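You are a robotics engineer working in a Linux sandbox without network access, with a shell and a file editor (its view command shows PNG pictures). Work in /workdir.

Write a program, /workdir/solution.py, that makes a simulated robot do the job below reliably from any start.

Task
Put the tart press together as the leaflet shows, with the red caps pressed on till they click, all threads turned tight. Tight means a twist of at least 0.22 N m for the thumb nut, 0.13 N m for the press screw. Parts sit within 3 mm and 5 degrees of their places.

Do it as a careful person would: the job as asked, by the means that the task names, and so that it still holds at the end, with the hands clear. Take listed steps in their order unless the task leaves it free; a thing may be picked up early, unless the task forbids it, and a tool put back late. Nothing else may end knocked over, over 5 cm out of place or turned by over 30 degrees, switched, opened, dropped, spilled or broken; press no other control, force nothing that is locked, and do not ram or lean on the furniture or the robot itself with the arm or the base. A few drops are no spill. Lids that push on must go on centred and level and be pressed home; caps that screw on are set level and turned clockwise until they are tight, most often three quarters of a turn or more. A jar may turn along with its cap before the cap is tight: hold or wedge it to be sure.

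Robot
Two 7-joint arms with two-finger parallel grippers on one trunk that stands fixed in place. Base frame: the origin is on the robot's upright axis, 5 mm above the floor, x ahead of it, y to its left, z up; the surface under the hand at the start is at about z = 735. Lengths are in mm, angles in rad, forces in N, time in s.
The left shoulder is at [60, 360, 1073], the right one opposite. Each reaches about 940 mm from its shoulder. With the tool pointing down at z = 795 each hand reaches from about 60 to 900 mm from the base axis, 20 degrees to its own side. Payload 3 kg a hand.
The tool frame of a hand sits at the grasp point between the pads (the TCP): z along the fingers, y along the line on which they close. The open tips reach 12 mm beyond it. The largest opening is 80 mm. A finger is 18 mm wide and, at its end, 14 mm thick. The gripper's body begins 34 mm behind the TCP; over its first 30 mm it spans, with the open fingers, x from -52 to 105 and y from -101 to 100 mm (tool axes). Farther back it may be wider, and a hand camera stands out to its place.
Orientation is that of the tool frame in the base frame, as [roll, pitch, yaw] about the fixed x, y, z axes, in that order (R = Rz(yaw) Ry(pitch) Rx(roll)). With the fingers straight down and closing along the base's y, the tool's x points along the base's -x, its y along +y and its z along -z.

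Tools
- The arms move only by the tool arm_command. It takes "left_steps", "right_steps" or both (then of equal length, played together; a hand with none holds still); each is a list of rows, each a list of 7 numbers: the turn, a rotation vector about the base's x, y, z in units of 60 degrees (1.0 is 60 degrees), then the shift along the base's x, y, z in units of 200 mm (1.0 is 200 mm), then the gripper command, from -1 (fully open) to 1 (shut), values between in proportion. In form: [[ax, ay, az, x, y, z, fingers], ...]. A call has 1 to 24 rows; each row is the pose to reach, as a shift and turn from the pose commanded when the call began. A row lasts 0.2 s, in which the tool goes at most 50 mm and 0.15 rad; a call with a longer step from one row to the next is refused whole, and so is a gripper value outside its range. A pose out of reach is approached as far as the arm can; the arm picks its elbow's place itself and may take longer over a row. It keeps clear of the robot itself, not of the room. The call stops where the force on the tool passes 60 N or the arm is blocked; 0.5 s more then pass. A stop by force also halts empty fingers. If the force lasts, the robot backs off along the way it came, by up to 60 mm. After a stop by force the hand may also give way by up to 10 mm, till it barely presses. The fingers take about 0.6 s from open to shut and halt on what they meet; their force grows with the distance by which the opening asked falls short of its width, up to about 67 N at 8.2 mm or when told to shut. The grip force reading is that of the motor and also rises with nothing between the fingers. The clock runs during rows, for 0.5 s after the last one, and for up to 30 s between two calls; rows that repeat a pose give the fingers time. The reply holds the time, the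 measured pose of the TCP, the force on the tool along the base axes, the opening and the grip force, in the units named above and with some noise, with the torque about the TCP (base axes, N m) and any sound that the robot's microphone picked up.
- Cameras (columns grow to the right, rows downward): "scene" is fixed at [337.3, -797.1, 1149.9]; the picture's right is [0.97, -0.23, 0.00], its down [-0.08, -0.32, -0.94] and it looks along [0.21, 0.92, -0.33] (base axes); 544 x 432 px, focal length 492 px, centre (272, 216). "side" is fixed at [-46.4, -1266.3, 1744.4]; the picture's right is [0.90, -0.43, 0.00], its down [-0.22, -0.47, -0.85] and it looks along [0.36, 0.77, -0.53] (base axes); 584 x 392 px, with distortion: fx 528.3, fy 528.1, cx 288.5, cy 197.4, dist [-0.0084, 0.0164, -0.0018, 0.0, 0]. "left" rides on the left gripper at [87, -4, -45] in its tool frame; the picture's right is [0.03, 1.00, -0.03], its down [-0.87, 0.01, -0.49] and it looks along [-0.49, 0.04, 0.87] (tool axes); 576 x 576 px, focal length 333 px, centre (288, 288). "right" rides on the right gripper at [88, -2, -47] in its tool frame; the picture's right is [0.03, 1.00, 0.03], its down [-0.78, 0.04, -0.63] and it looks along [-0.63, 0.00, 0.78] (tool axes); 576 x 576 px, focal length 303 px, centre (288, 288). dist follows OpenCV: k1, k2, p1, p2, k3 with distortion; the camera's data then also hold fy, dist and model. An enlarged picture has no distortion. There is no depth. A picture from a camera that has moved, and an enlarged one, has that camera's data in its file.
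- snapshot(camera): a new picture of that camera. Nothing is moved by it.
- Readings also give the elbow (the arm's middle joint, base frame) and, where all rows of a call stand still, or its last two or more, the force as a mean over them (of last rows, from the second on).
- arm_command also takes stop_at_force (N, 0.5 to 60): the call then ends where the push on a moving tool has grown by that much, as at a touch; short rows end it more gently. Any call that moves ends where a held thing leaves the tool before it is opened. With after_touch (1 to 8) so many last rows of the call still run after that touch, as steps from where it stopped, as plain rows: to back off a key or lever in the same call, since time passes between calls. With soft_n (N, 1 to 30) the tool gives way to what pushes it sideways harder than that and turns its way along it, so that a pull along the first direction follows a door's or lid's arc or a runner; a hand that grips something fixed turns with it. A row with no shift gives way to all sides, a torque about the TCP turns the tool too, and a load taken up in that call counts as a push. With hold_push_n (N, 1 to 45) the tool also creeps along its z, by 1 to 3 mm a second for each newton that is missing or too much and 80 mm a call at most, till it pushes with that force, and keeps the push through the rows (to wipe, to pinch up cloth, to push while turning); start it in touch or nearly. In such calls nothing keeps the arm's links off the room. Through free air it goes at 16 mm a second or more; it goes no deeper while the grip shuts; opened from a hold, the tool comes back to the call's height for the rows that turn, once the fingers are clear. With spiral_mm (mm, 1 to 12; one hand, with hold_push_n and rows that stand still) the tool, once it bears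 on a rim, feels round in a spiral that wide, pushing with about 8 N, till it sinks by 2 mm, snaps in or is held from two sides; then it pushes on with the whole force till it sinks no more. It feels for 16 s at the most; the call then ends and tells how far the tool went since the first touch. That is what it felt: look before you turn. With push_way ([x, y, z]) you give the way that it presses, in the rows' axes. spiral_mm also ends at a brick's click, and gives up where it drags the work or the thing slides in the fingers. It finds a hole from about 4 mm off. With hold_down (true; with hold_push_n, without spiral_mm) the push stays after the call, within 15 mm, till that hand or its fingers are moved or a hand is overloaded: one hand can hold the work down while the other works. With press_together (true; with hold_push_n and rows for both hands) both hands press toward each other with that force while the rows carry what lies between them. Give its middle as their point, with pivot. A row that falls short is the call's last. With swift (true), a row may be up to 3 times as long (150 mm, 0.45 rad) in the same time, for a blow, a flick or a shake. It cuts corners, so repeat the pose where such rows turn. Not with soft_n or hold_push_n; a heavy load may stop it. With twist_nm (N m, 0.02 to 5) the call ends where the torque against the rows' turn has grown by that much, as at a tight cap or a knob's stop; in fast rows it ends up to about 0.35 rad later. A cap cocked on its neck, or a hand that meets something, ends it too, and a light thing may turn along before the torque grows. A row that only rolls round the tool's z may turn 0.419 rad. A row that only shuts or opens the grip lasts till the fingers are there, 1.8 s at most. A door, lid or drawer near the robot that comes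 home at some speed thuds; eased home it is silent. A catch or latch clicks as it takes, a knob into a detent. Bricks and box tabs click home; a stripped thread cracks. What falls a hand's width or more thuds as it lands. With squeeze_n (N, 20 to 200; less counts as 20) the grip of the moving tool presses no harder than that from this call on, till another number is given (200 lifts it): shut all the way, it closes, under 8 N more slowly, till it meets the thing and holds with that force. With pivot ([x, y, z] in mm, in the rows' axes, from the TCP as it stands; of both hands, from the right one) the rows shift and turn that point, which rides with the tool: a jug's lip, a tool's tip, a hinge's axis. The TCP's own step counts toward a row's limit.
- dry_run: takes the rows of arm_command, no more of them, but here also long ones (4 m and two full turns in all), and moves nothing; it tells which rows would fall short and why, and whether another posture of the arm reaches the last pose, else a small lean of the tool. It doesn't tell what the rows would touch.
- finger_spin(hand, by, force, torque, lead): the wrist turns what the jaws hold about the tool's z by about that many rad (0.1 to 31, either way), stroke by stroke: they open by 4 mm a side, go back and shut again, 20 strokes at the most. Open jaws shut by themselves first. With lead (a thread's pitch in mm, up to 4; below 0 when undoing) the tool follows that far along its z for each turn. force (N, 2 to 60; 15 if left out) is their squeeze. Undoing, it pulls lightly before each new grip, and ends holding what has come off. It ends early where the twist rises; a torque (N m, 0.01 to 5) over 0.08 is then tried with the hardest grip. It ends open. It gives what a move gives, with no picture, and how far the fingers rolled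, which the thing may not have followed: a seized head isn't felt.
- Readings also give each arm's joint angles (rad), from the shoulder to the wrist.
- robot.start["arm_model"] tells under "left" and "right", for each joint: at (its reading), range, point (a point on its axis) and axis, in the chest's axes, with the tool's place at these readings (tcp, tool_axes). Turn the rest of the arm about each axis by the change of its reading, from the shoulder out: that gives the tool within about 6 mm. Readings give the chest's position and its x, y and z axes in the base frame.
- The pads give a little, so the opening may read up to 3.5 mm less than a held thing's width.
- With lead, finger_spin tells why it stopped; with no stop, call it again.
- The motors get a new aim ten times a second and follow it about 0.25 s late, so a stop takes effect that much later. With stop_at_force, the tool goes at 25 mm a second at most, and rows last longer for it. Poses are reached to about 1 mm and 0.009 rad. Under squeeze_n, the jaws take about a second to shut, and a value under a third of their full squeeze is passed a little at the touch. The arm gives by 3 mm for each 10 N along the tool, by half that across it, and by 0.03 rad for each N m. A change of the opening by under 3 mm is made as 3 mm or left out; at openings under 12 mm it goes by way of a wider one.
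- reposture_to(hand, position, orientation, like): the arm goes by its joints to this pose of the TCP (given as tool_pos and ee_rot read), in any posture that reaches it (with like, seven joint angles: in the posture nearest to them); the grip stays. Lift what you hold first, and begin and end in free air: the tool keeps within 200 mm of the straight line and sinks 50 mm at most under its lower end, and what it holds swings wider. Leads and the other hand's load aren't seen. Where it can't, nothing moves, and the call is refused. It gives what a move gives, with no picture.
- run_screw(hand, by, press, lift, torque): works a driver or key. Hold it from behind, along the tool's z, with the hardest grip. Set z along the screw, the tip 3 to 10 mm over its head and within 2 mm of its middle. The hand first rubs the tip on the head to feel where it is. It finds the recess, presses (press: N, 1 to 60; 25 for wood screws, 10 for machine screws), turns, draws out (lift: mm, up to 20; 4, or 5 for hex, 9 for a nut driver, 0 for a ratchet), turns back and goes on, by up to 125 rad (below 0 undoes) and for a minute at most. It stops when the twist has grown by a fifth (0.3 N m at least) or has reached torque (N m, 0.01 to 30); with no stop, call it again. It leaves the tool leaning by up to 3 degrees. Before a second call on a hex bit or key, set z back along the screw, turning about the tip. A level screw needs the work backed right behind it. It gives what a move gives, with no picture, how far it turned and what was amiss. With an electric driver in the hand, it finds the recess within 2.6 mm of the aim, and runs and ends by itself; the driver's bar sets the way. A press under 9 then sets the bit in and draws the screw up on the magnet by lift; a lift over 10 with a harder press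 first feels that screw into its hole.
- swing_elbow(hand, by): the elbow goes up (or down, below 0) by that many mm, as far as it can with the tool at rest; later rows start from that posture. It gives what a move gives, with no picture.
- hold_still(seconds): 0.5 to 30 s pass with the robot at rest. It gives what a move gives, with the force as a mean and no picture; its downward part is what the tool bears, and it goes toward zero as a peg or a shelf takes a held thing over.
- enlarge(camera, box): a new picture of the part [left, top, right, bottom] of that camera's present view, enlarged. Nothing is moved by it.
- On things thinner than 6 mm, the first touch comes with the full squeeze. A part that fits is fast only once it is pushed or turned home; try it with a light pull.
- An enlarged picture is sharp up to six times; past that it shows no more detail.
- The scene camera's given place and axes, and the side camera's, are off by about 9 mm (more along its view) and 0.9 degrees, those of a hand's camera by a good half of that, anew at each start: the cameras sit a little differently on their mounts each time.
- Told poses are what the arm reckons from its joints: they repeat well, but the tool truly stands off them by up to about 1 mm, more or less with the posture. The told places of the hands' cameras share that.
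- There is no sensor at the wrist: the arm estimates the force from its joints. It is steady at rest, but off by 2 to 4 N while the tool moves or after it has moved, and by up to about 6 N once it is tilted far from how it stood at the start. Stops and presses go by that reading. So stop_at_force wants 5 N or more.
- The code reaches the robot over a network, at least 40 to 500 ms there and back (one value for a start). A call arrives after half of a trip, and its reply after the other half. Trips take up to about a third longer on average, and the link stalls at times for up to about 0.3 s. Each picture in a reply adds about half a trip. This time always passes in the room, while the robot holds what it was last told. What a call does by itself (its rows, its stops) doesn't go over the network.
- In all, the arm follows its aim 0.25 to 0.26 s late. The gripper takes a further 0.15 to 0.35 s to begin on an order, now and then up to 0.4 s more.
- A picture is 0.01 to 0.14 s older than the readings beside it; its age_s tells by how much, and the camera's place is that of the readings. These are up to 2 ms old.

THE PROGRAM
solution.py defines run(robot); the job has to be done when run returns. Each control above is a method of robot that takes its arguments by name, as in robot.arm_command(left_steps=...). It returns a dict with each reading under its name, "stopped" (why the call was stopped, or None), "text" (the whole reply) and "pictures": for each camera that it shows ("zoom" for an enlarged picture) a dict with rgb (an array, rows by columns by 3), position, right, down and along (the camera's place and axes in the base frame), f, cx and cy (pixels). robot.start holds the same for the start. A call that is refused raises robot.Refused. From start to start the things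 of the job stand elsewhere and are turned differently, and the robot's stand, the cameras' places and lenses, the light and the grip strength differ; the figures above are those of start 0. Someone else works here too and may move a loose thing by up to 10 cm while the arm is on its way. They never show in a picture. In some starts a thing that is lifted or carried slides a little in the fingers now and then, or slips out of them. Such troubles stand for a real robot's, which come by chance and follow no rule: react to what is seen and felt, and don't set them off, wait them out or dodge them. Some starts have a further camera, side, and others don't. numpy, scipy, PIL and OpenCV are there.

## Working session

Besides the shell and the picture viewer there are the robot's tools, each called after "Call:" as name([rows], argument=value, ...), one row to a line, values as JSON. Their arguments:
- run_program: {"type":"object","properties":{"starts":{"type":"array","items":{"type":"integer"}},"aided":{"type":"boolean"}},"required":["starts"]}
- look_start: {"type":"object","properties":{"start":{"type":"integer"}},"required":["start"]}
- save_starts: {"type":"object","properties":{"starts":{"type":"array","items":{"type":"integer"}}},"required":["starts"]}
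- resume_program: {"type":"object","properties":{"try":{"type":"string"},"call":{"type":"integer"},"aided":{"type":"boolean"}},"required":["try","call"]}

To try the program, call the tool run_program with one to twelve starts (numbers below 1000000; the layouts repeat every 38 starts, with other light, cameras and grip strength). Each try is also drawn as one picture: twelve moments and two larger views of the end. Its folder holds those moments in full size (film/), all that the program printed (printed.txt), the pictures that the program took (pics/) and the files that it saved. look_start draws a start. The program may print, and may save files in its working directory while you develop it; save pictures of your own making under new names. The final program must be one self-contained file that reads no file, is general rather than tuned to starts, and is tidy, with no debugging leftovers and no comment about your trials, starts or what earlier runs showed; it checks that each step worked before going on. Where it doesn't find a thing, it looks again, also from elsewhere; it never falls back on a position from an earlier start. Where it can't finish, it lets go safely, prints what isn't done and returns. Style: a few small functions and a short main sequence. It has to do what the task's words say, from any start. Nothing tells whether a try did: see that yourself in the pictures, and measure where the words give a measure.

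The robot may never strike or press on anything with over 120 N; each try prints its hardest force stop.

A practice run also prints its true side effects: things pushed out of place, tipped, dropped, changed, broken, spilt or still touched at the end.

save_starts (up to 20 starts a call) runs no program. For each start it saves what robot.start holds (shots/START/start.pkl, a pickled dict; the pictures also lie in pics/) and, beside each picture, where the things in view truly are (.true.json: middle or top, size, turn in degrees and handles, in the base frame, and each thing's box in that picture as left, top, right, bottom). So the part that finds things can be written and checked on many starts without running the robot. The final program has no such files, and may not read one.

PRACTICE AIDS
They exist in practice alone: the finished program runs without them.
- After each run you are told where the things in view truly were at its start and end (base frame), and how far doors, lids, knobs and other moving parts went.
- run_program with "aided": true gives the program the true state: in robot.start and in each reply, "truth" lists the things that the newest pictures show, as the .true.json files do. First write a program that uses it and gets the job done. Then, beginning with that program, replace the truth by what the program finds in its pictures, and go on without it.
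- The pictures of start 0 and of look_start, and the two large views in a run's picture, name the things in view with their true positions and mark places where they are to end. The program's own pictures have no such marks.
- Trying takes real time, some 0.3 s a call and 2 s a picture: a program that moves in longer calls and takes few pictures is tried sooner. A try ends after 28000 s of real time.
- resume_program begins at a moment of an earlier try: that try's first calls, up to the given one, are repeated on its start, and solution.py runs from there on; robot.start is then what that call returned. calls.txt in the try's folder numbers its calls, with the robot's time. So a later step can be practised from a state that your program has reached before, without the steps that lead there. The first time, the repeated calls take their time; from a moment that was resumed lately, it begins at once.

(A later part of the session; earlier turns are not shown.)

```bash
cd /workdir; cat dev/r.sh dev/sum.sh; grep -n "keep screw" runs/044_start14/notes.txt runs/044_start27/notes.txt; wc -l runs/044_start14/notes.txt runs/044_start27/notes.txt
```

```text
#!/bin/bash
awk -v a=$2 -v b=$3 '$1+0>=a && $1+0<=b' /workdir/runs/$1/notes.txt | grep -v "travel\|== keep" | cut -c1-${4:-130}
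#!/bin/bash
# compact summary of the last run batch (or the given number)
cd /workdir; n=${1:-$(ls runs | tail -1 | cut -d_ -f1)}
for d in runs/${n}_start*; do echo "--- $d $(tail -1 $d/notes.txt)"; grep -E "TROUBLE|SLID|Error|File |  move |posture|heard.*(thud|crack)|passed its limit|^[0-9]+ (move|drag|push)" $d/notes.txt | cut -c1-${2:-110} | head -${3:-14}; grep "  down" $d/notes.txt | grep -v "\[0.00 0.00\]" | cut -c1-100 | head -4; done
runs/044_start14/notes.txt:434:919 == keep screw sim 1860.50 real 1645.91
runs/044_start14/notes.txt:454:961 == keep screw sim 1924.60 real 1707.69
runs/044_start14/notes.txt:470:1031 == keep screw sim 2045.40 real 1801.06
runs/044_start14/notes.txt:487:1104 == keep screw sim 2155.40 real 1887.53
runs/044_start14/notes.txt:501:1175 == keep screw sim 2266.50 real 1973.07
runs/044_start14/notes.txt:518:1248 == keep screw sim 2381.20 real 2058.77
runs/044_start14/notes.txt:536:1324 == keep screw sim 2499.30 real 2148.03
runs/044_start14/notes.txt:555:1402 == keep screw sim 2621.10 real 2240.37
runs/044_start14/notes.txt:572:1475 == keep screw sim 2732.60 real 2325.69
runs/044_start14/notes.txt:589:1548 == keep screw sim 2844.90 real 2410.99
runs/044_start14/notes.txt:607:1624 == keep screw sim 2962.10 real 2498.07
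runs/044_start14/notes.txt:627:1699 == keep screw sim 3080.30 real 2586.60
runs/044_start14/notes.txt:645:1775 == keep screw sim 3197.80 real 2667.31
runs/044_start14/notes.txt:664:1853 == keep screw sim 3317.80 real 2755.23
runs/044_start27/notes.txt:360:710 == keep screw sim 1725.40 real 1560.65
runs/044_start27/notes.txt:375:787 == keep screw sim 1855.60 real 1653.45
runs/044_start27/notes.txt:390:864 == keep screw sim 1986.30 real 1744.52
runs/044_start27/notes.txt:405:941 == keep screw sim 2118.20 real 1840.62
runs/044_start27/notes.txt:420:1018 == keep screw sim 2248.00 real 1938.16
runs/044_start27/notes.txt:435:1095 == keep screw sim 2380.00 real 2023.18
runs/044_start27/notes.txt:450:1172 == keep screw sim 2509.40 real 2113.07
runs/044_start27/notes.txt:465:1249 == keep screw sim 2643.40 real 2206.06
runs/044_start27/notes.txt:481:1326 == keep screw sim 2770.80 real 2292.03
runs/044_start27/notes.txt:496:1403 == keep screw sim 2901.30 real 2377.86
runs/044_start27/notes.txt:511:1480 == keep screw sim 3031.20 real 2465.51
runs/044_start27/notes.txt:526:1557 == keep screw sim 3160.50 real 2551.46
runs/044_start27/notes.txt:541:1634 == keep screw sim 3292.70 real 2637.03
  681 runs/044_start14/notes.txt
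  556 runs/044_start27/notes.txt
 1237 total
```

```bash
cd /workdir; sed -n 434,520p runs/044_start14/notes.txt | cut -c1-170; echo ------; sed -n 360,390p runs/044_start27/notes.txt | cut -c1-190
```

```text
919 == keep screw sim 1860.50 real 1645.91
919 mount screw right 4.00 [374.74 -257.28 752.44] [-0.55 0.52 0.66] [599.98 14.83 906.26] [0.82 -0.24 -0.52]
919   travel 230
922   travel 230
926   loose screw [0.46 0.44 -0.00] 0.62
929   held screw [-0.53 0.04 0.22] [-0.06 -5.11 0.03] 0.57 0.57 
930   gripped -1.16 [2.90 -2.10 3.30]
931   travel 230
935   held screw [0.83 0.06 -0.48] [0.14 9.86 -0.09] 0.68 0.69 
935   base [0.48 0.31 -0.79] 1.44 0.66
938   down screw [0.00 0.00] [0.65 1.11 47.96] [3.10 0.40 2.20]
940   thread -1.20 0.00 [1.70 -1.80 0.60]
942   travel 230
946   base [-0.09 0.26 -0.17] -0.08 0.69
946   seated screw [0.16 0.02 47.24] [1.68 -0.89] 0.45
946   travel 230
949   travel 230
953   travel 230
957   travel 230
961 inspected screw 0.00 [596.43 16.55 191.22] 1.71 0.49 
961 == keep screw sim 1924.60 real 1707.69
961 mount screw left 3.32 [595.88 18.12 882.55] [-0.43 0.75 -0.50] [599.26 19.17 905.30] [0.56 0.64 -0.52]
961   travel 230
965   loose screw [-0.19 -0.04 0.05] 0.52
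968   held screw [0.63 -0.01 -0.36] [0.01 8.91 -0.00] 0.68 0.70 
969   gripped -1.46 [0.70 1.10 -0.50]
970    * arm_command {'stopped in row 3 (left hand)': 'the held thing left the tool; the commanded pose is now the measured one'}
970    move left [-0.08 -0.03 -0.21] [-1.87 2.72 0.60] [-0.90 0.70 -0.20]
970   TROUBLE the screw slipped out of the fingers
971   travel 230
975   travel 230
979   travel 230
983 inspected screw 0.49 [596.26 16.46 191.01] 2.12 0.48 
983   travel 230
986   travel 230
1031 loose 1 ((blo 596 -326 0.55) (scr 594 17 0.48))
1031 == keep screw sim 2045.40 real 1801.06
1031 mount screw left 3.56 [594.64 17.73 882.36] [-0.86 0.13 -0.50] [599.26 19.17 905.30] [0.56 0.64 -0.52]
1031   travel 230
1034   travel 230
1038   loose screw [-0.20 0.30 0.10] 0.48
1041   held screw [0.55 -0.19 -0.18] [0.43 8.85 -0.25] 0.60 0.62 
1042   gripped -0.86 [0.50 0.30 -0.60]
1043    * arm_command {'stopped in row 3 (left hand)': 'the held thing left the tool; the commanded pose is now the measured one'}
1043    move left [0.10 0.24 0.21] [1.91 -0.12 0.48] [1.10 1.50 -0.30]
1043   TROUBLE the screw slipped out of the fingers
1044   travel 230
1048   travel 230
1052   travel 230
1056 inspected screw 0.48 [593.14 13.84 190.31] 19.33 0.34 
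1056   travel 230
1059   travel 230
1104 loose 1 ((blo 595 -327 0.56) (scr 579 0 0.34))
1104 == keep screw sim 2155.40 real 1887.53
1104 mount screw right 3.13 [579.96 0.86 884.76] [-0.70 -0.69 -0.21] [600.37 15.40 905.30] [0.82 -0.24 -0.52]
1104   travel 230
1107   travel 230
1111   loose screw [7.39 5.68 -0.01] 0.29
1111   TROUBLE the screw is not where it was
1112   travel 230
1115   travel 230
1119   travel 230
1123   travel 230
1127 inspected screw 0.34 [593.46 13.75 189.74] 18.40 0.36 
1127   travel 230
1130   travel 230
1175 loose 1 ((blo 595 -327 0.56) (scr 580 1 0.36))
1175 == keep screw sim 2266.50 real 1973.07
1175 mount screw left 4.93 [580.42 1.86 883.90] [0.48 0.43 -0.77] [594.01 14.12 905.30] [-0.66 -0.54 -0.52]
1175   travel 230
1178   travel 230
1182   loose screw [-0.09 3.97 0.05] 0.31
1185   held screw [6.89 0.10 -9.45] [-0.11 149.48 0.15] 0.13 0.27 SLID
1186   gripped -1.16 [0.30 0.20 0.20]
1187    * arm_command {'stopped in row 3 (left hand)': 'the held thing left the tool; the commanded pose is now the measured one'}
1187    move left [-0.01 0.04 0.06] [-3.32 4.15 0.24] [-1.30 0.50 0.60]
1187   TROUBLE the screw slipped out of the fingers
1188   travel 230
1192   travel 230
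1196   travel 230
1200 inspected screw 0.36 [596.14 16.39 191.11] 2.43 0.48 
1200   travel 230
1203   travel 230
1248 loose 1 ((blo 595 -326 0.56) (scr 593 16 0.48))
1248 == keep screw sim 2381.20 real 2058.77
1248 mount screw right 3.77 [593.77 16.43 882.47] [-0.87 -0.02 -0.49] [593.24 15.85 905.30] [-0.84 -0.13 -0.52]
1248   travel 230
------
710 == keep screw sim 1725.40 real 1560.65
710 mount screw left 4.81 [633.76 -191.14 737.77] [0.74 0.15 0.66] [598.18 86.60 883.28] [-0.49 0.70 -0.52]
710   travel 230
713   travel 230
715   in legs
719   TROUBLE the robot refused a move: it found no way there; nothing moved
720   travel 230
723   travel 230
727   travel 230
731   travel 230
735   travel 230
739 inspected screw 1.72 [584.17 -200.76 20.75] 72.73 0.56 
739   travel 230
742   travel 230
787 loose 1 ((blo 684 -231 0.56) (scr 633 -190 0.56))
787 == keep screw sim 1855.60 real 1653.45
787 mount screw left 7.81 [633.22 -190.22 738.03] [0.74 0.16 0.66] [600.91 87.21 883.28] [0.15 0.84 -0.52]
787   travel 230
790   travel 230
792   in legs
796   TROUBLE the robot refused a move: it found no way there; nothing moved
797   travel 230
800   travel 230
804   travel 230
808   travel 230
812   travel 230
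816 inspected screw 0.56 [584.12 -200.68 20.73] 72.73 0.56 
816   travel 230
819   travel 230
864 loose 1 ((blo 684 -231 0.55) (scr 633 -190 0.56))
864 == keep screw sim 1986.30 real 1744.52
```

```bash
cd /workdir; cat dev/src/j_plan.py
```

```text
# ---------------------------------------------------------------- planning

LEANS = (0, 0.2, -0.2, 0.35, -0.35, 0.5, -0.5, 0.65, -0.65)
ROUND = [yawed(angle) for angle in np.radians(range(0, 360, 5))]
STEEP = 0.45        # cosine of the hand's greatest tilt
SLACK = 9           # by so much the jaws are wider than a part as they come and go
RUN_UP = 5          # so far from a bar the fingers come down to push it
FIRST_TURN = 0.8    # by so much a part is turned into its thread before it is let go


@dataclass
class Job:
    """An arm takes hold of a part with its hand at one pose, and lets go with it at another."""
    action: str
    cost: float
    arm: Arm
    part: Thing
    width: float
    take: np.ndarray
    leave: np.ndarray
    place: np.ndarray       # the part's pose at the end


def cheapest(jobs):
    return min((job for job in jobs if job.cost < np.inf), key=lambda job: job.cost, default=None)


def hand_gap(pose, opening, points):
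    """How far a hand stays from the points; below zero where it runs into them."""
    boxes, near = hand_boxes(opening), apply(inv(pose), points)
    near = near[(abs(near - (25, 0, -120)) < (125, 135, 165)).all(1)][:, None]
    gaps = np.maximum(boxes[:, 0] - near, near - boxes[:, 1])
    return (norm(np.maximum(gaps, 0), axis=2) + np.minimum(gaps.max(2), 0)).min(initial=30)


def tips_height(pose, opening):
    return (pose @ rise(12))[2, 3] - abs(pose[2, :2]) @ (9, opening / 2 + 15)


def room(scene, pose, balls, opening, points):
    """How far a hand and its arm stay from the points, and, but for the fingers, from table and wall."""
    corners, high = apply(pose, HAND_CORNERS), points[points[:, 2] > balls[:, 2].min() - 90]
    return min(hand_gap(pose, opening, points), cdist(balls, high).min(initial=92) - 62,
               corners[:, 2].min() - scene.table, -apply(inv(scene.wall), corners)[:, 1].max(),
               balls[:, 2].min() - scene.table - 70, -apply(inv(scene.wall), balls)[:, 1].max() - 70)


def costs(scene, arm, poses, width, points):
    """How awkward it is to come down to each of the hand poses; infinite where it cannot be done."""
    poses, found = np.array(poses), np.full(len(poses), np.inf)
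    points = points[cKDTree(poses[:, :2, 3]).query(points[:, :2])[0] < 400]
    joints, strains = arm.links.solve(poses)
    strains = np.max([strains, arm.links.solve(rise(120) @ poses)[1], 1 + STEEP + poses[:, 2, 2],
                      (400 - norm((poses - scene.other(arm).rest)[:, :2, 3], axis=1)) / 150], 0)
    for n, (pose, balls, strain) in enumerate(zip(poses, arm.links.balls(joints), strains)):
        if strain < 1 and (gap := room(scene, pose, balls, width + SLACK, points)) > 1.5:
            found[n] = strain ** 2 + 12 / min(gap, 15) + 0.05 * pose[0, 0] + 3 * (1 + pose[2, 2])
    return found + sum(3 * (norm((poses - snag) / (1, 1, 1, 30), axis=(1, 2)) < 1) for snag in scene.snags)


def swept(costs, angle):
    """The costs of turning clockwise by that angle, given those of poses that go ROUND."""
    rounds = costs.reshape(-1, len(ROUND))
    return np.max([np.roll(rounds, n, 1) for n in range(int(angle / 2 / np.pi * len(ROUND)) + 1)], 0).ravel()


def grip_at(tips, lean, offset):
    """The hand's pose with its fingertips at that height; a lean above zero raises the camera."""
    height = max(tips + 5, 5 * np.cos(lean) + 9 * abs(np.sin(lean)) + 1)
    return frame((offset, 0, height), (0, lean, 0)) @ rise(7) @ DOWN


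def grip_on(scene, name, lean, offset=0):
    """The hand's pose in the frame of a part that it grips."""
    return grip_at(KINDS[name].tips * scene.scale, lean, offset)


def tips_on(place, lean):
    """The hand's pose with its fingertips resting on the place."""
    return place @ pitched(lean) @ frame((-8 * np.sign(lean), 0, 12)) @ DOWN


def turns(part, count):
    """The turns about its axis that leave a part the same, and its y axis level."""
    up = part.pose[2, :3]
    if part.shape.boxes or abs(up[2]) > 0.97:
        return [yawed(angle) for angle in np.linspace(0, 2 * np.pi, 2 if part.shape.boxes else count, False)]
    return [yawed(np.arctan2(up[1], up[0]) + half) for half in (0, np.pi)]


def takes_on(scene, part, count, leans=None, offsets=(0,)):
    """Hand poses for gripping the part, from so many sides; at its usual lean unless others are given."""
    return [part.pose @ turn @ grip_on(scene, part.name, lean, offset) for turn, lean, offset in
            product(turns(part, count), leans or [KINDS[part.name].lean], offsets)]


def any_grips(scene, part):
    """All poses of the hand on the part in the first of its turns, in lists by the part's width there."""
    shifts = product(range(-30, 31, 15) if part.shape.boxes else (0, -3, 3), (0, 3.5, 7) if part.name == "plunger" else (0,))
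    yield scene.width(part), [yawed(half) @ rise(z) @ grip_on(scene, part.name, lean, x) for half, (x, z), lean in
                                   product((0, np.pi), shifts, spread(-np.pi, np.pi, 0.079))]
    if abs(part.pose[2, 2]) < 0.5:      # it lies, so its end faces can be gripped
        radius, top = part.shape.turned[0][1][-1]
        out, bottom = np.multiply((14, 57), scene.scale) if part.name == "screw" else (max(radius - 10, 0), 0)
        rim = frame((out, 0, (bottom + top) / 2), (0, np.pi / 2, 0))
        yield top - bottom, [rim @ yawed(side) @ pitched(lean) @ rise(7) @ DOWN
                             for side, lean in product((-np.pi / 2, np.pi / 2), LEANS)]


def usable_grips(part, width, grips, poses):
    """Those grips, raised as needed, at which only the pads touch the part, and nothing the floor in any of its poses."""
    poses = [rise(-part.put(pose).cloud[:, 2].min()) @ pose for pose in poses]
    for grip in grips:
        for pose in poses:
            grip = inv(pose) @ rise(max(1.7 - tips_height(pose @ grip, width + SLACK), 0)) @ pose @ grip
        if all(hand[2, 2] < -STEEP and apply(hand, HAND_CORNERS)[:, 2].min() > 2 for hand in poses @ grip):
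            x, y, z = apply(inv(grip), part.shape.cloud).T
            pinched = y * (abs(x) < 8) * (abs(z - 3) < 8.5)
            if np.ptp(pinched) > width - 4 and hand_gap(grip, width + 3, part.shape.cloud) > 0:
                yield grip


def drop(scene, name):
    """How far a part slides down its post by itself, since the post's top would meet the palm."""
    kind = KINDS[name]
    return max((POST_TOP - kind.level - kind.tips) * scene.scale - 42, 0) * (kind.seats == POSTS)


def mounting_jobs(scene, part):
    """The ways to bring the part straight to a free seat."""
    name, width, points = part.name, scene.width(part), scene.obstacles(part)
    seats = [rise(drop(scene, name)) @ scene.seat(name, x) for x in scene.free_seats(name)]
    takes = takes_on(scene, part, len(ROUND))
    leaves = [pose for seat in seats for pose in takes_on(scene, part.put(seat), len(ROUND))]
    high = points[points[:, 2] > seats[0][2, 3] + KINDS[name].tips * scene.scale + 1]
    for arm in scene.arms:
        first = costs(scene, arm, takes, width, points)
        second = costs(scene, arm, leaves, width, high)
        if KINDS[name].lead:
            second = swept(second, FIRST_TURN)
        yield Job("mount", first.min() + second.min() + norm(arm.pose[:3, 3] - part.at) / 1000,
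                  arm, part, width, takes[first.argmin()], leaves[second.argmin()],
                  seats[second.argmin() * len(seats) // len(leaves)])


def passing_grips(scene, bar):
    """A grip on each half of a bar, which leave room for each other."""
    return takes_on(scene, bar, 2, [0], [-50])


def turning_jobs(scene, bar):
    """The ways to take up a bar that lies on its back, or to push over one that stands on its edge."""
    width, points = scene.width(bar), scene.obstacles(bar)
    if width > bar.shape.height:
        for arm, take in product(scene.arms, passing_grips(scene, bar)):
            yield Job("turn", costs(scene, arm, [take], width, points).max(), arm, bar, width, take, take, bar.pose)
    else:
        for arm, sign, side in product(scene.arms, (-1, 1), (-np.pi / 2, np.pi / 2)):
            *ends, place = (bar.pose @ frame((0, sign * y, 0)) for y in (-23, 8, 25))
            hands = ends @ rise(20) @ yawed(side) @ grip_on(scene, bar.name, 0)
            cost = costs(scene, arm, hands, 0, points).max() + 50 / gaps_at(scene, bar, [place])[0].clip(1, 50)
            yield Job("push", cost, arm, bar, 0, *hands, place)


def gaps_at(scene, part, places):
    """How far the part would stay from all else at each of the places, as seen from above."""
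    tree = cKDTree(scene.obstacles(part)[:, :2])
    return np.array([tree.query(apply(place, part.shape.cloud[::3])[:, :2])[0].min() for place in places])


def handiness(scene, part, places, **how):
    """What it would cost each arm to take the part from each of the places."""
    takes = [take for place in places for take in takes_on(scene, part.put(place), 4, **how)]
    return np.array([costs(scene, arm, takes, scene.width(part), scene.obstacles(part)).reshape(len(places), -1).min(1)
                     for arm in scene.arms])


def shifting_jobs(scene, action, part, width, grips, paths, later):
    """The jobs that lead the part along one of these paths of poses; later is what it costs to go on from there."""
    points, sides = scene.obstacles(part), turns(part, 36)
    sides = sides[:len(sides) // 2] if action == "move" else [np.eye(4)]
    takes = np.array([[part.pose @ side @ grip for side in sides] for grip in grips])
    levers = norm((takes @ rise(7))[..., :2, 3] - part.middle[:2], axis=2)
    for arm in scene.arms:
        first = costs(scene, arm, takes.reshape(-1, 4, 4), width, points).reshape(levers.shape) + np.sqrt(levers) / 4
        merit = first.min(1) + 5 * (paths[0, -1] @ grips)[:, 2, 2]
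        for n in merit.argsort()[:min(8, np.isfinite(merit).sum())]:
            hands = paths @ grips[n]
            if action == "push":        # the hand follows the spot that it touches, and does not swing with the bar
                hands[:] = takes[n, 0]
                hands[..., 3] += (paths - part.pose) @ grips[n][:, 3].clip(-112, 112)
            second = costs(scene, arm, hands.reshape(-1, 4, 4), width, points).reshape(len(paths), -1).max(1) + later
            yield Job(action, first[n].min() + second.min(), arm, part, width,
                      takes[n, first[n].argmin()], hands[second.argmin(), -1], paths[second.argmin(), -1])


def roomy_places(scene, part, tilt):
    """Poses on the table for the part at that tilt, and what it costs to go on from each."""
    cloud = apply(pitched(-tilt), part.shape.cloud)
    rest = frame((-cloud[:, 0].mean(), 0, scene.table - cloud[:, 2].min()), (0, -tilt, 0))
    places = np.array([frame((x, y, 0), (0, 0, turn)) @ rest for x, y, turn in
                       product(range(380, 741, 40), range(-400, 401, 40), np.arange(8) * np.pi / 4)])
    gaps = gaps_at(scene, part, places)
    remote = norm(places[:, :2, 3] - (480, 0), axis=1) / 200 + 100 / gaps.clip(1, 80)
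    chosen = [n for n in remote.argsort() if gaps[n] > 20 and norm(places[n, :3, 3] - part.at) > 60][:200]
    leans = [tilt - 0.42] if tilt > 0.5 and part.name != "screw" else None      # as needed to stand it up
    return places[chosen], remote[chosen] + handiness(scene, part, places[chosen], leans=leans).clip(0, 8).sum(0)


def moving_jobs(scene, part):
    """The ways to carry the part to a roomy place, and turn it toward its usual pose as far as the hand can go."""
    now, usual = np.arccos(part.pose[2, 2].clip(-1, 1)), 1.27 * (part.name == "screw")
    tipping = [tilt for tilt in (0.15, 0.3, 0.42, 1.2, 1.57, 1.7, 1.8, 1.9) if usual < tilt < now - 0.5]
    for tilt in [usual, *tipping, *[now] * bool(tipping)]:
        jobs = []
        for width, grips in any_grips(scene, part):
            if grips := list(usable_grips(part, width, grips, [part.pose @ turns(part, 1)[0], pitched(-tilt)])):
                places, later = roomy_places(scene, part, tilt)
                jobs += shifting_jobs(scene, "move", part, width, grips, places[:, None], later)
        if cheapest(jobs):
            break
    return jobs


def sliding_jobs(scene, action, part, width, takes, slides):
    """The jobs that bring a part to a handier place by one of these slides, each a shift and a turn."""
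    paths = np.array([[frame(shift * share) @ part.pose @ yawed(turn * share) for share in np.linspace(0, 1, 9)]
                      for shift, turn in [(np.zeros(3), 0), *slides]])
    gaps = gaps_at(scene, part, paths.reshape(-1, 4, 4)).reshape(len(paths), -1)
    free = gaps.min(1) >= min(gaps[0, 0] - 1, 6)
    ends = paths[free, -1]
    reach = np.array([cdist(part.put(end).cloud[:, :2], [arm.shoulder for arm in scene.arms]).min() for end in ends])
    later = np.min([*handiness(scene, part, ends), *8 + handiness(scene, part, ends, offsets=(-110, 110)),
                    20 + (reach - 750).clip(0) / 5], 0)
    later += 30 / gaps[free, -1].clip(5, 25) + norm(ends[:, :3, 3] - part.at, axis=1) / 100
    if chosen := [n for n in later.argsort()[:12] if later[n] < later[0] - 1]:
        yield from shifting_jobs(scene, action, part, width, inv(part.pose) @ takes, paths[free][chosen, ::2], later[chosen])


def raking_jobs(scene, part):
    """The ways to pinch a small part from whatever side, and drag it out to where there is more room."""
    foot = frame((*part.middle[:2], part.cloud[:, 2].min()))
    width = min(2 * norm((part.cloud - part.middle)[:, :2], axis=1).max(), 70)
    takes = [foot @ turn @ grip_at(2, lean, offset) for turn, lean, offset in product(ROUND[::2], spread(-1, 1, 0.2), (0, -5, 5))]
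    if takes := [take for take in takes if hand_gap(take, width + 3, part.cloud) > 0]:
        yield from sliding_jobs(scene, "drag", part, width, takes, product(circle(0, 55, 0, 24)[0], [0]))


def dragging_jobs(scene, bar):
    """The ways to drag a bar over the table by any stretch of it."""
    skew = np.arctan(np.tan(turn_of(scene.base.pose @ inv(bar.pose))[2])).clip(-0.4, 0.4)
    takes = takes_on(scene, bar, 2, LEANS, spread(-117, 117, 10) * scene.scale)
    return sliding_jobs(scene, "drag", bar, scene.width(bar), takes, product(level_shifts(90, 15), (0, skew)))


def pushing_jobs(scene, bar):
    """The ways to push a bar: at an end, at the middle of a side, or near the end of a side, which swings it round."""
    for (axis, width, end), sign in product([(0, 0, 0), (1, 60, 0), *product([1], (0, 70), (-1, 1))], (-1, 1)):
        way, aside, takes = sign * bar.pose[:3, axis], end * width * 2 / 3, []     # aside: only one finger pushes
        for side, skew, lean in product((-1, 1), spread(-0.45, 0.45, 0.15) if end else (0,), LEANS):
            finger = 11 * np.cos(skew) + (8 if aside else 19) * abs(np.sin(skew)) if axis else 19
            start = frame(-way * (bar.shape.boxes[0][1, axis] + finger + RUN_UP) + end * 112 * bar.pose[:3, 0])
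            takes.append(start @ bar.pose @ yawed(side * np.pi / 2 + skew) @ frame((0, -side * aside, 0)) @ grip_at(2, lean, 0))
        slides = [(way * far, sign * end * far / 55) for far in (range(5, 31, 5) if end else range(15, 200, 15))]
        yield from sliding_jobs(scene, "push", bar, width, takes, slides)


def next_job(scene, name):
    """Mount a part of that name if one is at hand; else bring it to hand; else clear what hems it in."""
    fallen = [part for part in scene.loose if overlap(part, scene.base) > 0.5]
    parts = fallen or [part for part in scene.loose if part.name == name]
    if not parts:
        raise Trouble(f"no {name} is to be seen")
    if job := cheapest(job for part in parts if part.name == name
                       for job in (turning_jobs if scene.is_upset(part) else mounting_jobs)(scene, part)):
        return job
    gaps = {part: min(cdist(part.cloud, wanted.cloud).min() for wanted in parts) for part in scene.loose}
    for part in sorted((part for part in gaps if gaps[part] < 100), key=gaps.get):
        for kinds in [(moving_jobs, dragging_jobs, pushing_jobs)] if part.shape.boxes else [(moving_jobs,), (raking_jobs,)]:
            if job := cheapest(job for jobs in kinds for job in jobs(scene, part)):
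                return job
    raise Trouble(f"the {name} is out of the hands' reach")


def travel(scene, arm, goal, **options):
    """Go up, across and down to the goal; a load is carried as low as leaves room. The other arm goes to rest first."""
    def ends(height):
        return [rise(max(scene.table + height - pose[2, 3], 0)) @ pose for pose in (arm.aim, goal)]

    other, points = scene.other(arm), scene.obstacles()
    if goal is not arm.rest and norm(other.pose - other.rest) > 10:
        travel(scene, other, other.rest)
    tree, lowest = cKDTree(points), 140 if arm.load or arm.links.solve(ends(230))[1].max() > 1 else 230
    for height in range(lowest, 360, 30):
        up, over = ends(height)
        joints = np.linspace(*arm.links.solve([up, over])[0], 30)
        path = arm.links.forward(joints)[0]
        if all(room(scene, pose, balls, arm.opening, points) > 20
               and (not arm.load or tree.query(apply(pose, arm.load.cloud[::3]))[0].min() > 20)
               for pose, balls in zip(path, arm.links.balls(joints))):
            break
    note('  travel', height)  # dev
    if arm.links.solve([over])[1][0] > 2:
        raise Trouble(f"the {arm.side} arm has no clear way")
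    arm.go(up)
    try:
        arm.swing(over)
    except Refusal:         # too wide a sweep for one move
        note('  in legs')  # dev
        for pose in [*path[7:-3:7], over]:
            arm.swing(pose)
    arm.go(goal, **options)
```

```bash
cd /workdir; cat dev/src/k_work.py
```

```text
# ---------------------------------------------------------------- looking at a part

def sight_loose(scene, view, part):
    """The part on the table as the view shows it, near the place where it is thought to be."""
    others, lies = scene.around(part), bool(part.shape.boxes) or abs(part.pose[2, 2]) < 0.97
    swings = np.array((0, -3, 3, -6, 6) if lies else (0,)) / norm(part.cloud - part.middle, axis=1).max()
    guesses = [best_shift(part.put(frame(part.middle, (0, 0, swing)) @ frame(-part.middle) @ part.pose @ yawed(roll)),
                          [view], level_shifts(8, 1), 1, others) for swing, roll in product(swings, part.shape.rolls)]
    seen = best(refine(guess, [view], (3, 3, 0.5, 0, 0, 0.05 * lies), (1.5, 1, 0.6), others)
                for guess in sorted(guesses, key=lambda guess: -guess.score)[:4])
    note('  loose', part.name, seen.at - part.at, seen.score); show(view, seen)  # dev
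    if seen.shape.boxes: note('   along', norm(lengthwise(seen, [view], others).at - seen.at))  # dev
    if seen.score < 0.3 or norm(lengthwise(seen, [view], others).at - seen.at) > 3:
        raise Trouble(f"the {part.name} is not where it was")
    return seen


def sight_held(view, held):
    """The part in the hand's frame, as the view shows it: where it was, or where it has slid to."""
    def refined(thing):
        return refine(thing, [view], (1, 0.3, 1, 0.003, 0.03, 0.003), (2, 1.2, 0.7), axes=view.hand)

    slides = grid(spread(-9, 9, 1), [0], spread(-4, 12, 1)).reshape(-1, 3) @ view.hand[:3, :3].T
    kept = refined(held.put(view.hand @ held.pose))
    slid = best(refined(best_shift(held.put(view.hand @ pitched(lean) @ held.pose), [view], slides)) for lean in (-0.15, 0, 0.15))
    seen = slid if slid.score > kept.score + 0.1 else kept
    note('  held', held.name, (inv(view.hand) @ seen.pose)[:3, 3] - held.at, turn_of(inv(view.hand) @ seen.pose @ inv(held.pose)) * 1000, kept.score, slid.score, 'SLID' * (seen is slid)); show(view, seen)  # dev
    if seen.score < 0.22:
        raise Trouble(f"the {held.name} is not between the fingers")
    return seen.put(inv(view.hand) @ seen.pose)


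def sight_seated(scene, job):
    """The part that was set in last, as it is now, in the frame of its seat."""
    kind = KINDS[job.part.name]
    travel(scene, job.arm, rise(60 + kind.proud) @ job.leave, opening=job.width + SLACK, hold=2)
    view, (*others, part) = job.arm.look().mask_hand(), scene.press
    scene.sight_base(view)
    seat = scene.seat_for(job)
    part.pose[:3, 3] = seat[:3, 3]
    heights = spread(-3, (kind.entry - kind.level) * scene.scale, 1)[:, None] * (0, 0, 1)
    seen = best(refine(best_shift(part.put(part.pose @ yawed(roll)), [view], heights, 1, others),
                       [view], (0.5, 0.5, 3, 0.02, 0.02, 0.01), (2, 1.2, 0.7), others) for roll in part.shape.rolls)
    note('  seated', part.name, (inv(seat) @ seen.pose)[:3, 3], seen.pose[:2, 2] * 1000, seen.score); show(view, seen)  # dev
    scene.placed[-1] = seen.put(inv(scene.base.pose) @ seen.pose)
    if seen.score < 0.3 or bare_die(seen, [view], others):
        scene.placed, scene.pending = scene.placed[:-1], None
        raise Trouble(f"the {part.name} is not in its place")
    return seen.put(inv(seat) @ seen.pose)


def views_round(scene, place):
    """Close views of a place, from as many of four sides as one arm can get to."""
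    poses = np.array([downward(place + (0, 0, height), yaw) @ frame((x, y, 0)) for yaw, height, y, x in
                      product(np.arange(4) * np.pi / 2, (110, 170, 230), (0, -60, 60), (0, -50, 50, 100))])
    possible = {arm: costs(scene, arm, poses, 80, scene.obstacles()).reshape(4, -1) < 1.7 for arm in scene.arms}
    arm = max(possible, key=lambda arm: (possible[arm].any(1).sum(), possible[arm].sum()))
    for side, good in zip(np.split(poses, 4), possible[arm]):
        if good.any():
            travel(scene, arm, side[good][0], opening=80, hold=2)
            yield arm.look().mask_hand()


def inspect(scene, guess):
    """Look closely for a loose part where it is thought to be, and list it if it is there."""
    views = list(views_round(scene, guess.middle))
    seen = closer_fit(Thing(guess.name, scene.shapes[guess.name], guess.pose), views, scene.floor(guess.middle), scene.around(guess))
    note('inspected', guess.name, guess.score, seen.middle - (0, 0, scene.table), np.degrees(np.arccos(seen.pose[2, 2].clip(-1, 1))), seen.score, 'UPSET' * scene.is_upset(seen))  # dev
    if (views and seen.score - 0.3 * colour_miss(seen, views, KINDS[seen.name].colour) > (0.45 if seen.shape.boxes else 0.3)
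            and not scene.sunk(seen) and not bare_die(seen, views, scene.press)):
        scene.loose.append(seen)
    return seen in scene.loose


def look_again(scene, shift):
    """Survey the table anew: strike off the parts that are gone, and seek those that are missing."""
    for arm in scene.arms:
        travel(scene, arm, arm.rest)
    views = [view.mask_hand() for arm in scene.arms for view in survey(arm, shift)]
    for view, image in zip(views, [] if shift else scene.first_images):
        view.compare(image)
    edges = EdgeMap(views, scene.table, *WORK_AREA)
    scene.loose = [part for part in scene.loose
                   if refine(part, nearest_views(views, part.cloud), (2, 2, 0, 0, 0, 0), (3, 1.5, 1)).score > 0.25]
    for name in sorted(scene.missing(), key=lambda name: not SHAPES[name].boxes):
        any(inspect(scene, guess) for guess in scene.guesses(edges, name))
    scene.read_clutter(edges)


def seek(scene, name):
    """Look the table over again; also from elsewhere, till all parts of that name are found."""
    for shift in (0, 25, -25):
        look_again(scene, shift)
        if name not in scene.missing():
            return
    raise Trouble(f"a {name} is nowhere to be seen")


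# ---------------------------------------------------------------- handling loose parts

def approach(scene, job):
    """Look at the part from above and lower the open hand to it. Returns the part as seen."""
    arm, part = job.arm, job.part
    travel(scene, arm, rise(70) @ job.take, opening=job.width + SLACK, hold=2)
    seen = sight_loose(scene, arm.look().mask_hand(), part)
    turn = np.angle(np.vdot(*(complex(*thing.pose[:2, 2 * (not part.shape.boxes)]) for thing in (part, seen))) + 1e-3)
    pose = frame(seen.at, (0, 0, turn)) @ frame(-part.at) @ job.take
    arm.go(rise(25) @ pose)
    if arm.land(pose, 8, 5) and (arm.pose - pose)[2, 3] > 1.5:
        raise Trouble(f"something is in the way of the {part.name}")
    return seen


def pick(scene, job):
    arm, seen = job.arm, approach(scene, job)
    held = sight_held(arm.look().mask_hand(), seen.put(inv(arm.pose) @ seen.pose))
    arm.grip(KINDS[held.name].squeeze)
    note('  gripped', arm.opening - job.width, arm.force)  # dev
    if abs(arm.opening + 1 - job.width) > 4:
        raise Trouble(f"the fingers missed the {held.name}")
    arm.load = held
    arm.go(rise(40) @ arm.aim, step=20)
    scene.loose.remove(job.part)


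def let_go(job):
    job.arm.open(job.width + SLACK)
    job.arm.go(rise(60) @ job.arm.aim, step=20, hold=2)


def hand_for(place, held, near):
    """The hand's pose, near the given one, that brings the held part to the place."""
    turn = turn_of(inv(place) @ near @ held.pose)[2]
    return place @ yawed(np.pi * round(turn / np.pi) if held.shape.boxes else turn) @ inv(held.pose)


def leave_loose(scene, job, place):
    let_go(job)
    if not inspect(scene, job.part.put(place)):
        raise Trouble(f"the {job.part.name} is not where it was to be left")


def set_down(scene, job, place, hand):
    """Put the held part down at the place, with the hand at about that pose."""
    arm = job.arm
    travel(scene, arm, rise(50) @ hand, hold=2)
    with suppress(Trouble):
        arm.load = sight_held(arm.look().mask_hand(), arm.load)
    hand = hand_for(place, arm.load, hand)
    arm.go(rise(20) @ hand)
    if arm.land(rise(-4) @ hand) and (arm.pose - hand)[2, 3] > 12:
        raise Trouble(f"there is no room for the {job.part.name}")
    note('  set down', (arm.pose - hand)[:3, 3])  # dev
    leave_loose(scene, job, place)


def relocate(scene, job):
    pick(scene, job)
    set_down(scene, job, job.place, job.leave)


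def pass_over(scene, giver, bar):
    """Let the other hand take the bar, which is held from below."""
    taker, width = scene.other(giver), scene.width(bar)
    hand = min(passing_grips(scene, bar), key=lambda pose: pose[2, 3])
    taker.swing(hand @ rise(-100))
    taker.go(hand @ rise(-30), step=15, opening=width + 2 * SLACK, hold=2)
    taker.land(hand)
    taker.grip(KINDS[bar.name].squeeze)
    note('  passed', (inv(hand) @ taker.pose)[:3, 3], taker.opening - width, taker.force)  # dev
    free = giver if abs(taker.opening + 1 - width) < 4 else taker
    free.open(width + 2 * SLACK)
    free.go(free.aim @ rise(-100), step=20)
    free.swing(free.rest)
    if free is taker:
        raise Trouble(f"the other hand missed the {bar.name}")
    taker.load = bar.put(inv(taker.pose) @ bar.pose)


def turn_over(scene, job):
    """Hold a bar on end between the arms; the other hand takes it from the far side and puts it down."""
    giver, taker, shape = job.arm, scene.other(job.arm), scene.shapes[job.part.name]
    pick(scene, job)
    travel(scene, giver, frame((560, 0, scene.table + 380), (0, 0, giver.sign * np.pi / 2)) @ pitched(-1.55), hold=2)
    held = giver.pose @ sight_held(giver.look().mask_hand(), giver.load).pose
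    bar = Thing(job.part.name, shape, held @ rise(job.part.shape.height) @ pitched(np.pi))
    pass_over(scene, giver, bar)
    places, later = roomy_places(scene, bar, 0)
    hands = places @ inv(taker.load.pose)
    n = np.argmin(later + costs(scene, taker, hands, scene.width(bar), scene.obstacles()))
    job.arm, job.part, job.width, job.take = taker, bar.put(places[n]), scene.width(bar), hands[n]
    set_down(scene, job, places[n], hands[n])


def slide(scene, job):
    """Drag or push a part over the table."""
    arm = job.arm
    approach(scene, job)
    if job.action == "drag":
        arm.grip(200 if job.part.shape.boxes else 20)
    else:
        arm.move(frame(RUN_UP * unit((job.leave - job.take)[:3, 3])) @ arm.aim, step=3)
    arm.move(job.leave @ inv(job.take) @ arm.aim, step=5, stop_at_force=30)
    note('  slid', (arm.pose - job.leave)[:3, 3], arm.force)  # dev
    scene.loose.remove(job.part)
    leave_loose(scene, job, job.place)


# ---------------------------------------------------------------- building the press

NUDGES = np.vstack([np.zeros((2, 3)), circle(0, 1, 0, 6)[0], circle(0, 2, 0, 10)[0]])
PRESSES = (35, 45, 52)  # N
TORQUE_MARGIN = 0.3     # N m; the arm only estimates its torque


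def hover(scene, job):
    """Bring the held part over its seat. Returns the pose of the hand with the part at home."""
    arm, kind = job.arm, KINDS[job.part.name]
    over = rise((kind.entry - kind.level) * scene.scale + 3)
    travel(scene, arm, rise(22) @ over @ hand_for(scene.seat_for(job), arm.load, job.leave), hold=3)
    view = arm.look().mask_hand()
    arm.load = sight_held(view, arm.load)
    if not job.part.shape.boxes:
        scene.sight_base(view, [arm.load.put(view.hand @ arm.load.pose)])
    home = hand_for(scene.seat_for(job), arm.load, job.leave)
    arm.go(over @ home, step=15, hold=3)
    return home


def start_thread(arm, axis):
    """Turn the held part into its thread under a light push. Returns whether it then withstands a light pull."""
    start = rise(-2) @ arm.aim
    arm.move(*(axis @ yawed(-turn) @ inv(axis) @ start for turn in spread(0, FIRST_TURN, 0.1)))
    turned = arm.pose
    arm.feel(rise(9) @ arm.aim, 7, 1.5)
    holds = (arm.pose - turned)[2, 3] < 4
    note('  thread', (turned - start)[2, 3] - 2, (arm.pose - turned)[2, 3], arm.force)  # dev
    return holds


def insert(scene, job, home, nudges):
    """Lower the held part into its place by touch; where it meets a rim, try beside. Returns whether it went in."""
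    arm, kind, fall = job.arm, KINDS[job.part.name], drop(scene, job.part.name)
    inside = max(fall, kind.proud * scene.scale) + 3.5
    for nudge in nudges:
        goal, height = frame(nudge * kind.play) @ home, (arm.aim - home)[2, 3]
        arm.move(rise(height) @ goal)
        while arm.feel(rise(fall or -4) @ goal) and inside < (arm.pose - home)[2, 3] < height - 6:
            height = (arm.pose - home)[2, 3]
        note('  down', job.part.name, nudge[:2], (arm.pose - home)[:3, 3] - (0, 0, fall), arm.force)  # dev
        if start_thread(arm, goal @ arm.load.pose) if kind.lead else (arm.pose - home)[2, 3] < inside:
            return True
        arm.move(rise(3) @ arm.aim)
    return arm.feel(rise(25) @ arm.aim, 20)     # what does not come out again is in


def mount(scene, job):
    arm = job.arm
    if job.part.shape.boxes:        # a bar in the hand hides the base
        travel(scene, arm, rise(100) @ job.leave, hold=3)
        scene.sight_base(arm.look().mask_hand())
    pick(scene, job)
    arm.clicked, held = False, arm.load
    try:
        if not any(insert(scene, job, hover(scene, job), nudges) for nudges in (NUDGES[:2], NUDGES)):
            raise Trouble(f"the {held.name} does not go in")
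    except Slip:                    # over its seat, it may have slid in all the same
        if norm((arm.pose - job.leave)[:2, 3]) > 30:
            raise
    scene.placed.append(held.put(inv(scene.base.pose) @ hand_for(scene.seat_for(job), held, arm.pose) @ held.pose))
    scene.pending = scene.mounted[held.name] = job
    let_go(job)


def straighten(scene, job):
    """Close the fingers on a bar that is set in, where it ought to be: that brings its holes round the posts."""
    travel(scene, job.arm, rise(60) @ job.leave, opening=job.width + SLACK, hold=2)
    scene.sight_base(job.arm.look().mask_hand())
    job.arm.land(scene.seat_for(job) @ inv(job.place) @ job.leave)
    job.arm.grip(KINDS[job.part.name].squeeze)
    let_go(job)


def press_home(scene, job):
    """Press on the part with the fingertips: astride its post and leaning clear of it, if it is on one."""
    arm, top, points = job.arm, rise(job.part.shape.height), scene.obstacles()
    lean, opening = (0.72, 16) if KINDS[job.part.name].seats == POSTS else (0, 0)
    ways = np.array([tips_on(top @ turn, lean) for turn in ROUND])
    high = points[points[:, 2] > (scene.seat_for(job) @ top)[2, 3] + 10]
    way = ways[costs(scene, arm, scene.seat_for(job) @ ways, opening, high).argmin()]
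    travel(scene, arm, rise(65) @ scene.seat_for(job) @ way, opening=2 * opening, hold=4)
    scene.sight_base(arm.look().mask_hand())
    home = scene.seat_for(job) @ way
    arm.go(rise(14) @ home, step=15)
    arm.move(opening=opening, hold=3)
    height, inward = np.inf, unit(arm.shoulder - home[:2, 3])     # under load, the arm gives way outward
    for force in PRESSES:
        arm.feel(home)
        arm.feel(frame((*4 * inward, -28)) @ arm.aim, force, 1.3)
        before, height = height, (arm.pose - home)[2, 3]
        note('  pressed', job.part.name, force, (arm.pose - home)[:3, 3], arm.force)  # dev
        if arm.clicked or job.part.name != "cap" and (height < 1 or before - 0.4 < height < 2.5):
            break
        arm.move(rise(height + 4) @ home, step=15, hold=3)
        arm.aim = arm.pose          # a hard stop shifts the commanded pose
        arm.move(rise(height + 4) @ home, hold=2)
    arm.go(rise(65) @ home, step=15, opening=60, hold=3)


def tighten(scene, job, height):
    """Turn the part down from that height over its seat, till it has twice withstood the torque."""
    arm, kind, points = job.arm, KINDS[job.part.name], scene.obstacles()
    ways = scene.seat_for(job) @ np.array(ROUND) @ grip_on(scene, job.part.name, 0)
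    far = points[norm(points[:, :2] - ways[0, :2, 3], axis=1) > 40]
    home = ways[swept(costs(scene, arm, ways, job.width, far), np.pi).argmin()]
    lead, torque = kind.lead * scene.scale, kind.tight + TORQUE_MARGIN
    travel(scene, arm, rise(height + 30) @ home, opening=job.width + 2 * SLACK)
    stopped, proofs = False, 0
    for _ in range(30):
        arm.go(rise(height) @ home, step=15)
        roll = arm.roll
        rolled, stopped = arm.spin(3 if stopped or lead > 4 else 12, lead, torque)
        note('  spin', height, rolled, stopped, (arm.pose - home)[:3, 3], arm.torque)  # dev
        height = max(height - lead * rolled / 2 / np.pi, 0)
        arm.open(job.width + 2 * SLACK)
        arm.move(*(rise(height) @ home @ yawed(turn) for turn in np.linspace(arm.roll - roll, np.pi / 2, 3)))
        if stopped or height < 2:
            proofs += arm.twist(torque, job.width)
            note('  twist', proofs, turn_of(inv(home) @ arm.pose)[2] - np.pi / 2, arm.torque, arm.force, str(DEV['last']['stopped'])[:50])  # dev
            arm.open(job.width + 2 * SLACK)
            if proofs == 2:
                return arm.go(rise(60) @ arm.aim, hold=2)
    raise Trouble(f"the {job.part.name} does not get tight")


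def is_home(part):
    return norm(part.at) < 2.5 and part.pose[2, 2] > np.cos(np.radians(4))


def settle(scene, job):
    """Press or turn home the part that was set in last, and see that it is there."""
    kind, part = KINDS[job.part.name], sight_seated(scene, job)
    if kind.proud and part.at[2] < kind.proud + 6:
        if kind.lead:
            tighten(scene, job, part.at[2])
        else:
            if part.name == "bush" and part.at[2] > kind.proud + 1:
                straighten(scene, scene.mounted["ram bar"])
            press_home(scene, job)
        part = sight_seated(scene, job)
        if not (job.arm.clicked if part.name == "cap" else is_home(part)):
            raise Trouble(f"the {part.name} is not home")
    elif not is_home(part):         # to be taken out and set in anew
        scene.pending, part = None, scene.press[-1]
        scene.placed.pop()
        inspect(scene, part)
    scene.pending = None


ACTIONS = {"mount": mount, "move": relocate, "turn": turn_over, "drag": slide, "push": slide}


def withdraw(scene, job):
    """After a trouble: put back what is still in the hand; or else let go, and see where the part is."""
    arm, listed = job.arm, job.part in scene.loose
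    scene.loose = [part for part in scene.loose if part is not job.part]
    if arm.load:
        with suppress(Trouble):
            return set_down(scene, job, job.part.pose, job.take)
    arm.open(max(arm.opening, job.width + SLACK))
    if listed:
        inspect(scene, job.part)


def attempt(action, scene, job):
    try:
        action(scene, job)
    except Trouble as trouble:
        note('  TROUBLE', trouble)  # dev
        if not isinstance(trouble, Slip):
            scene.snags += [job.take, job.leave]
        withdraw(scene, job)
        raise


def add_parts(scene, name):
    """Add the parts of that name to the press, one job at a time."""
    troubles = 0
    for _ in range(40):
        keep(scene, name)  # dev
        try:
            if not scene.pending:
                job = next_job(scene, name)
                note(job.action, job.part.name, job.arm.side, job.cost, job.part.at, job.take[:3, 0], job.leave[:3, 3], job.leave[:3, 0])  # dev
                attempt(ACTIONS[job.action], scene, job)
            if scene.pending:
                attempt(settle, scene, scene.pending)
            if not scene.free_seats(name):
                return
        except Trouble as trouble:
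            troubles += 1
            if troubles > 12:
                raise
            print(f"Looking again: {trouble}.")
            seek(scene, name)
    raise Trouble(f"the {name} could not be brought into its place")


def run(robot):
    todo, scene = list(KINDS), None
    try:
        scene = Scene([Arm(robot, "left"), Arm(robot, "right")])
        todo = [name for name in todo if scene.free_seats(name) or scene.pending and scene.pending.part.name == name]  # dev
        while todo:
            add_parts(scene, todo[0])
            todo.pop(0)
        print("The tart press is put together.")
    except Trouble as trouble:
        print(f"Stopped: {trouble}. Not done: {', '.join(todo)}.")
    for arm in scene.arms if scene else ():
        with suppress(Trouble):
            travel(scene, arm, arm.rest)
```

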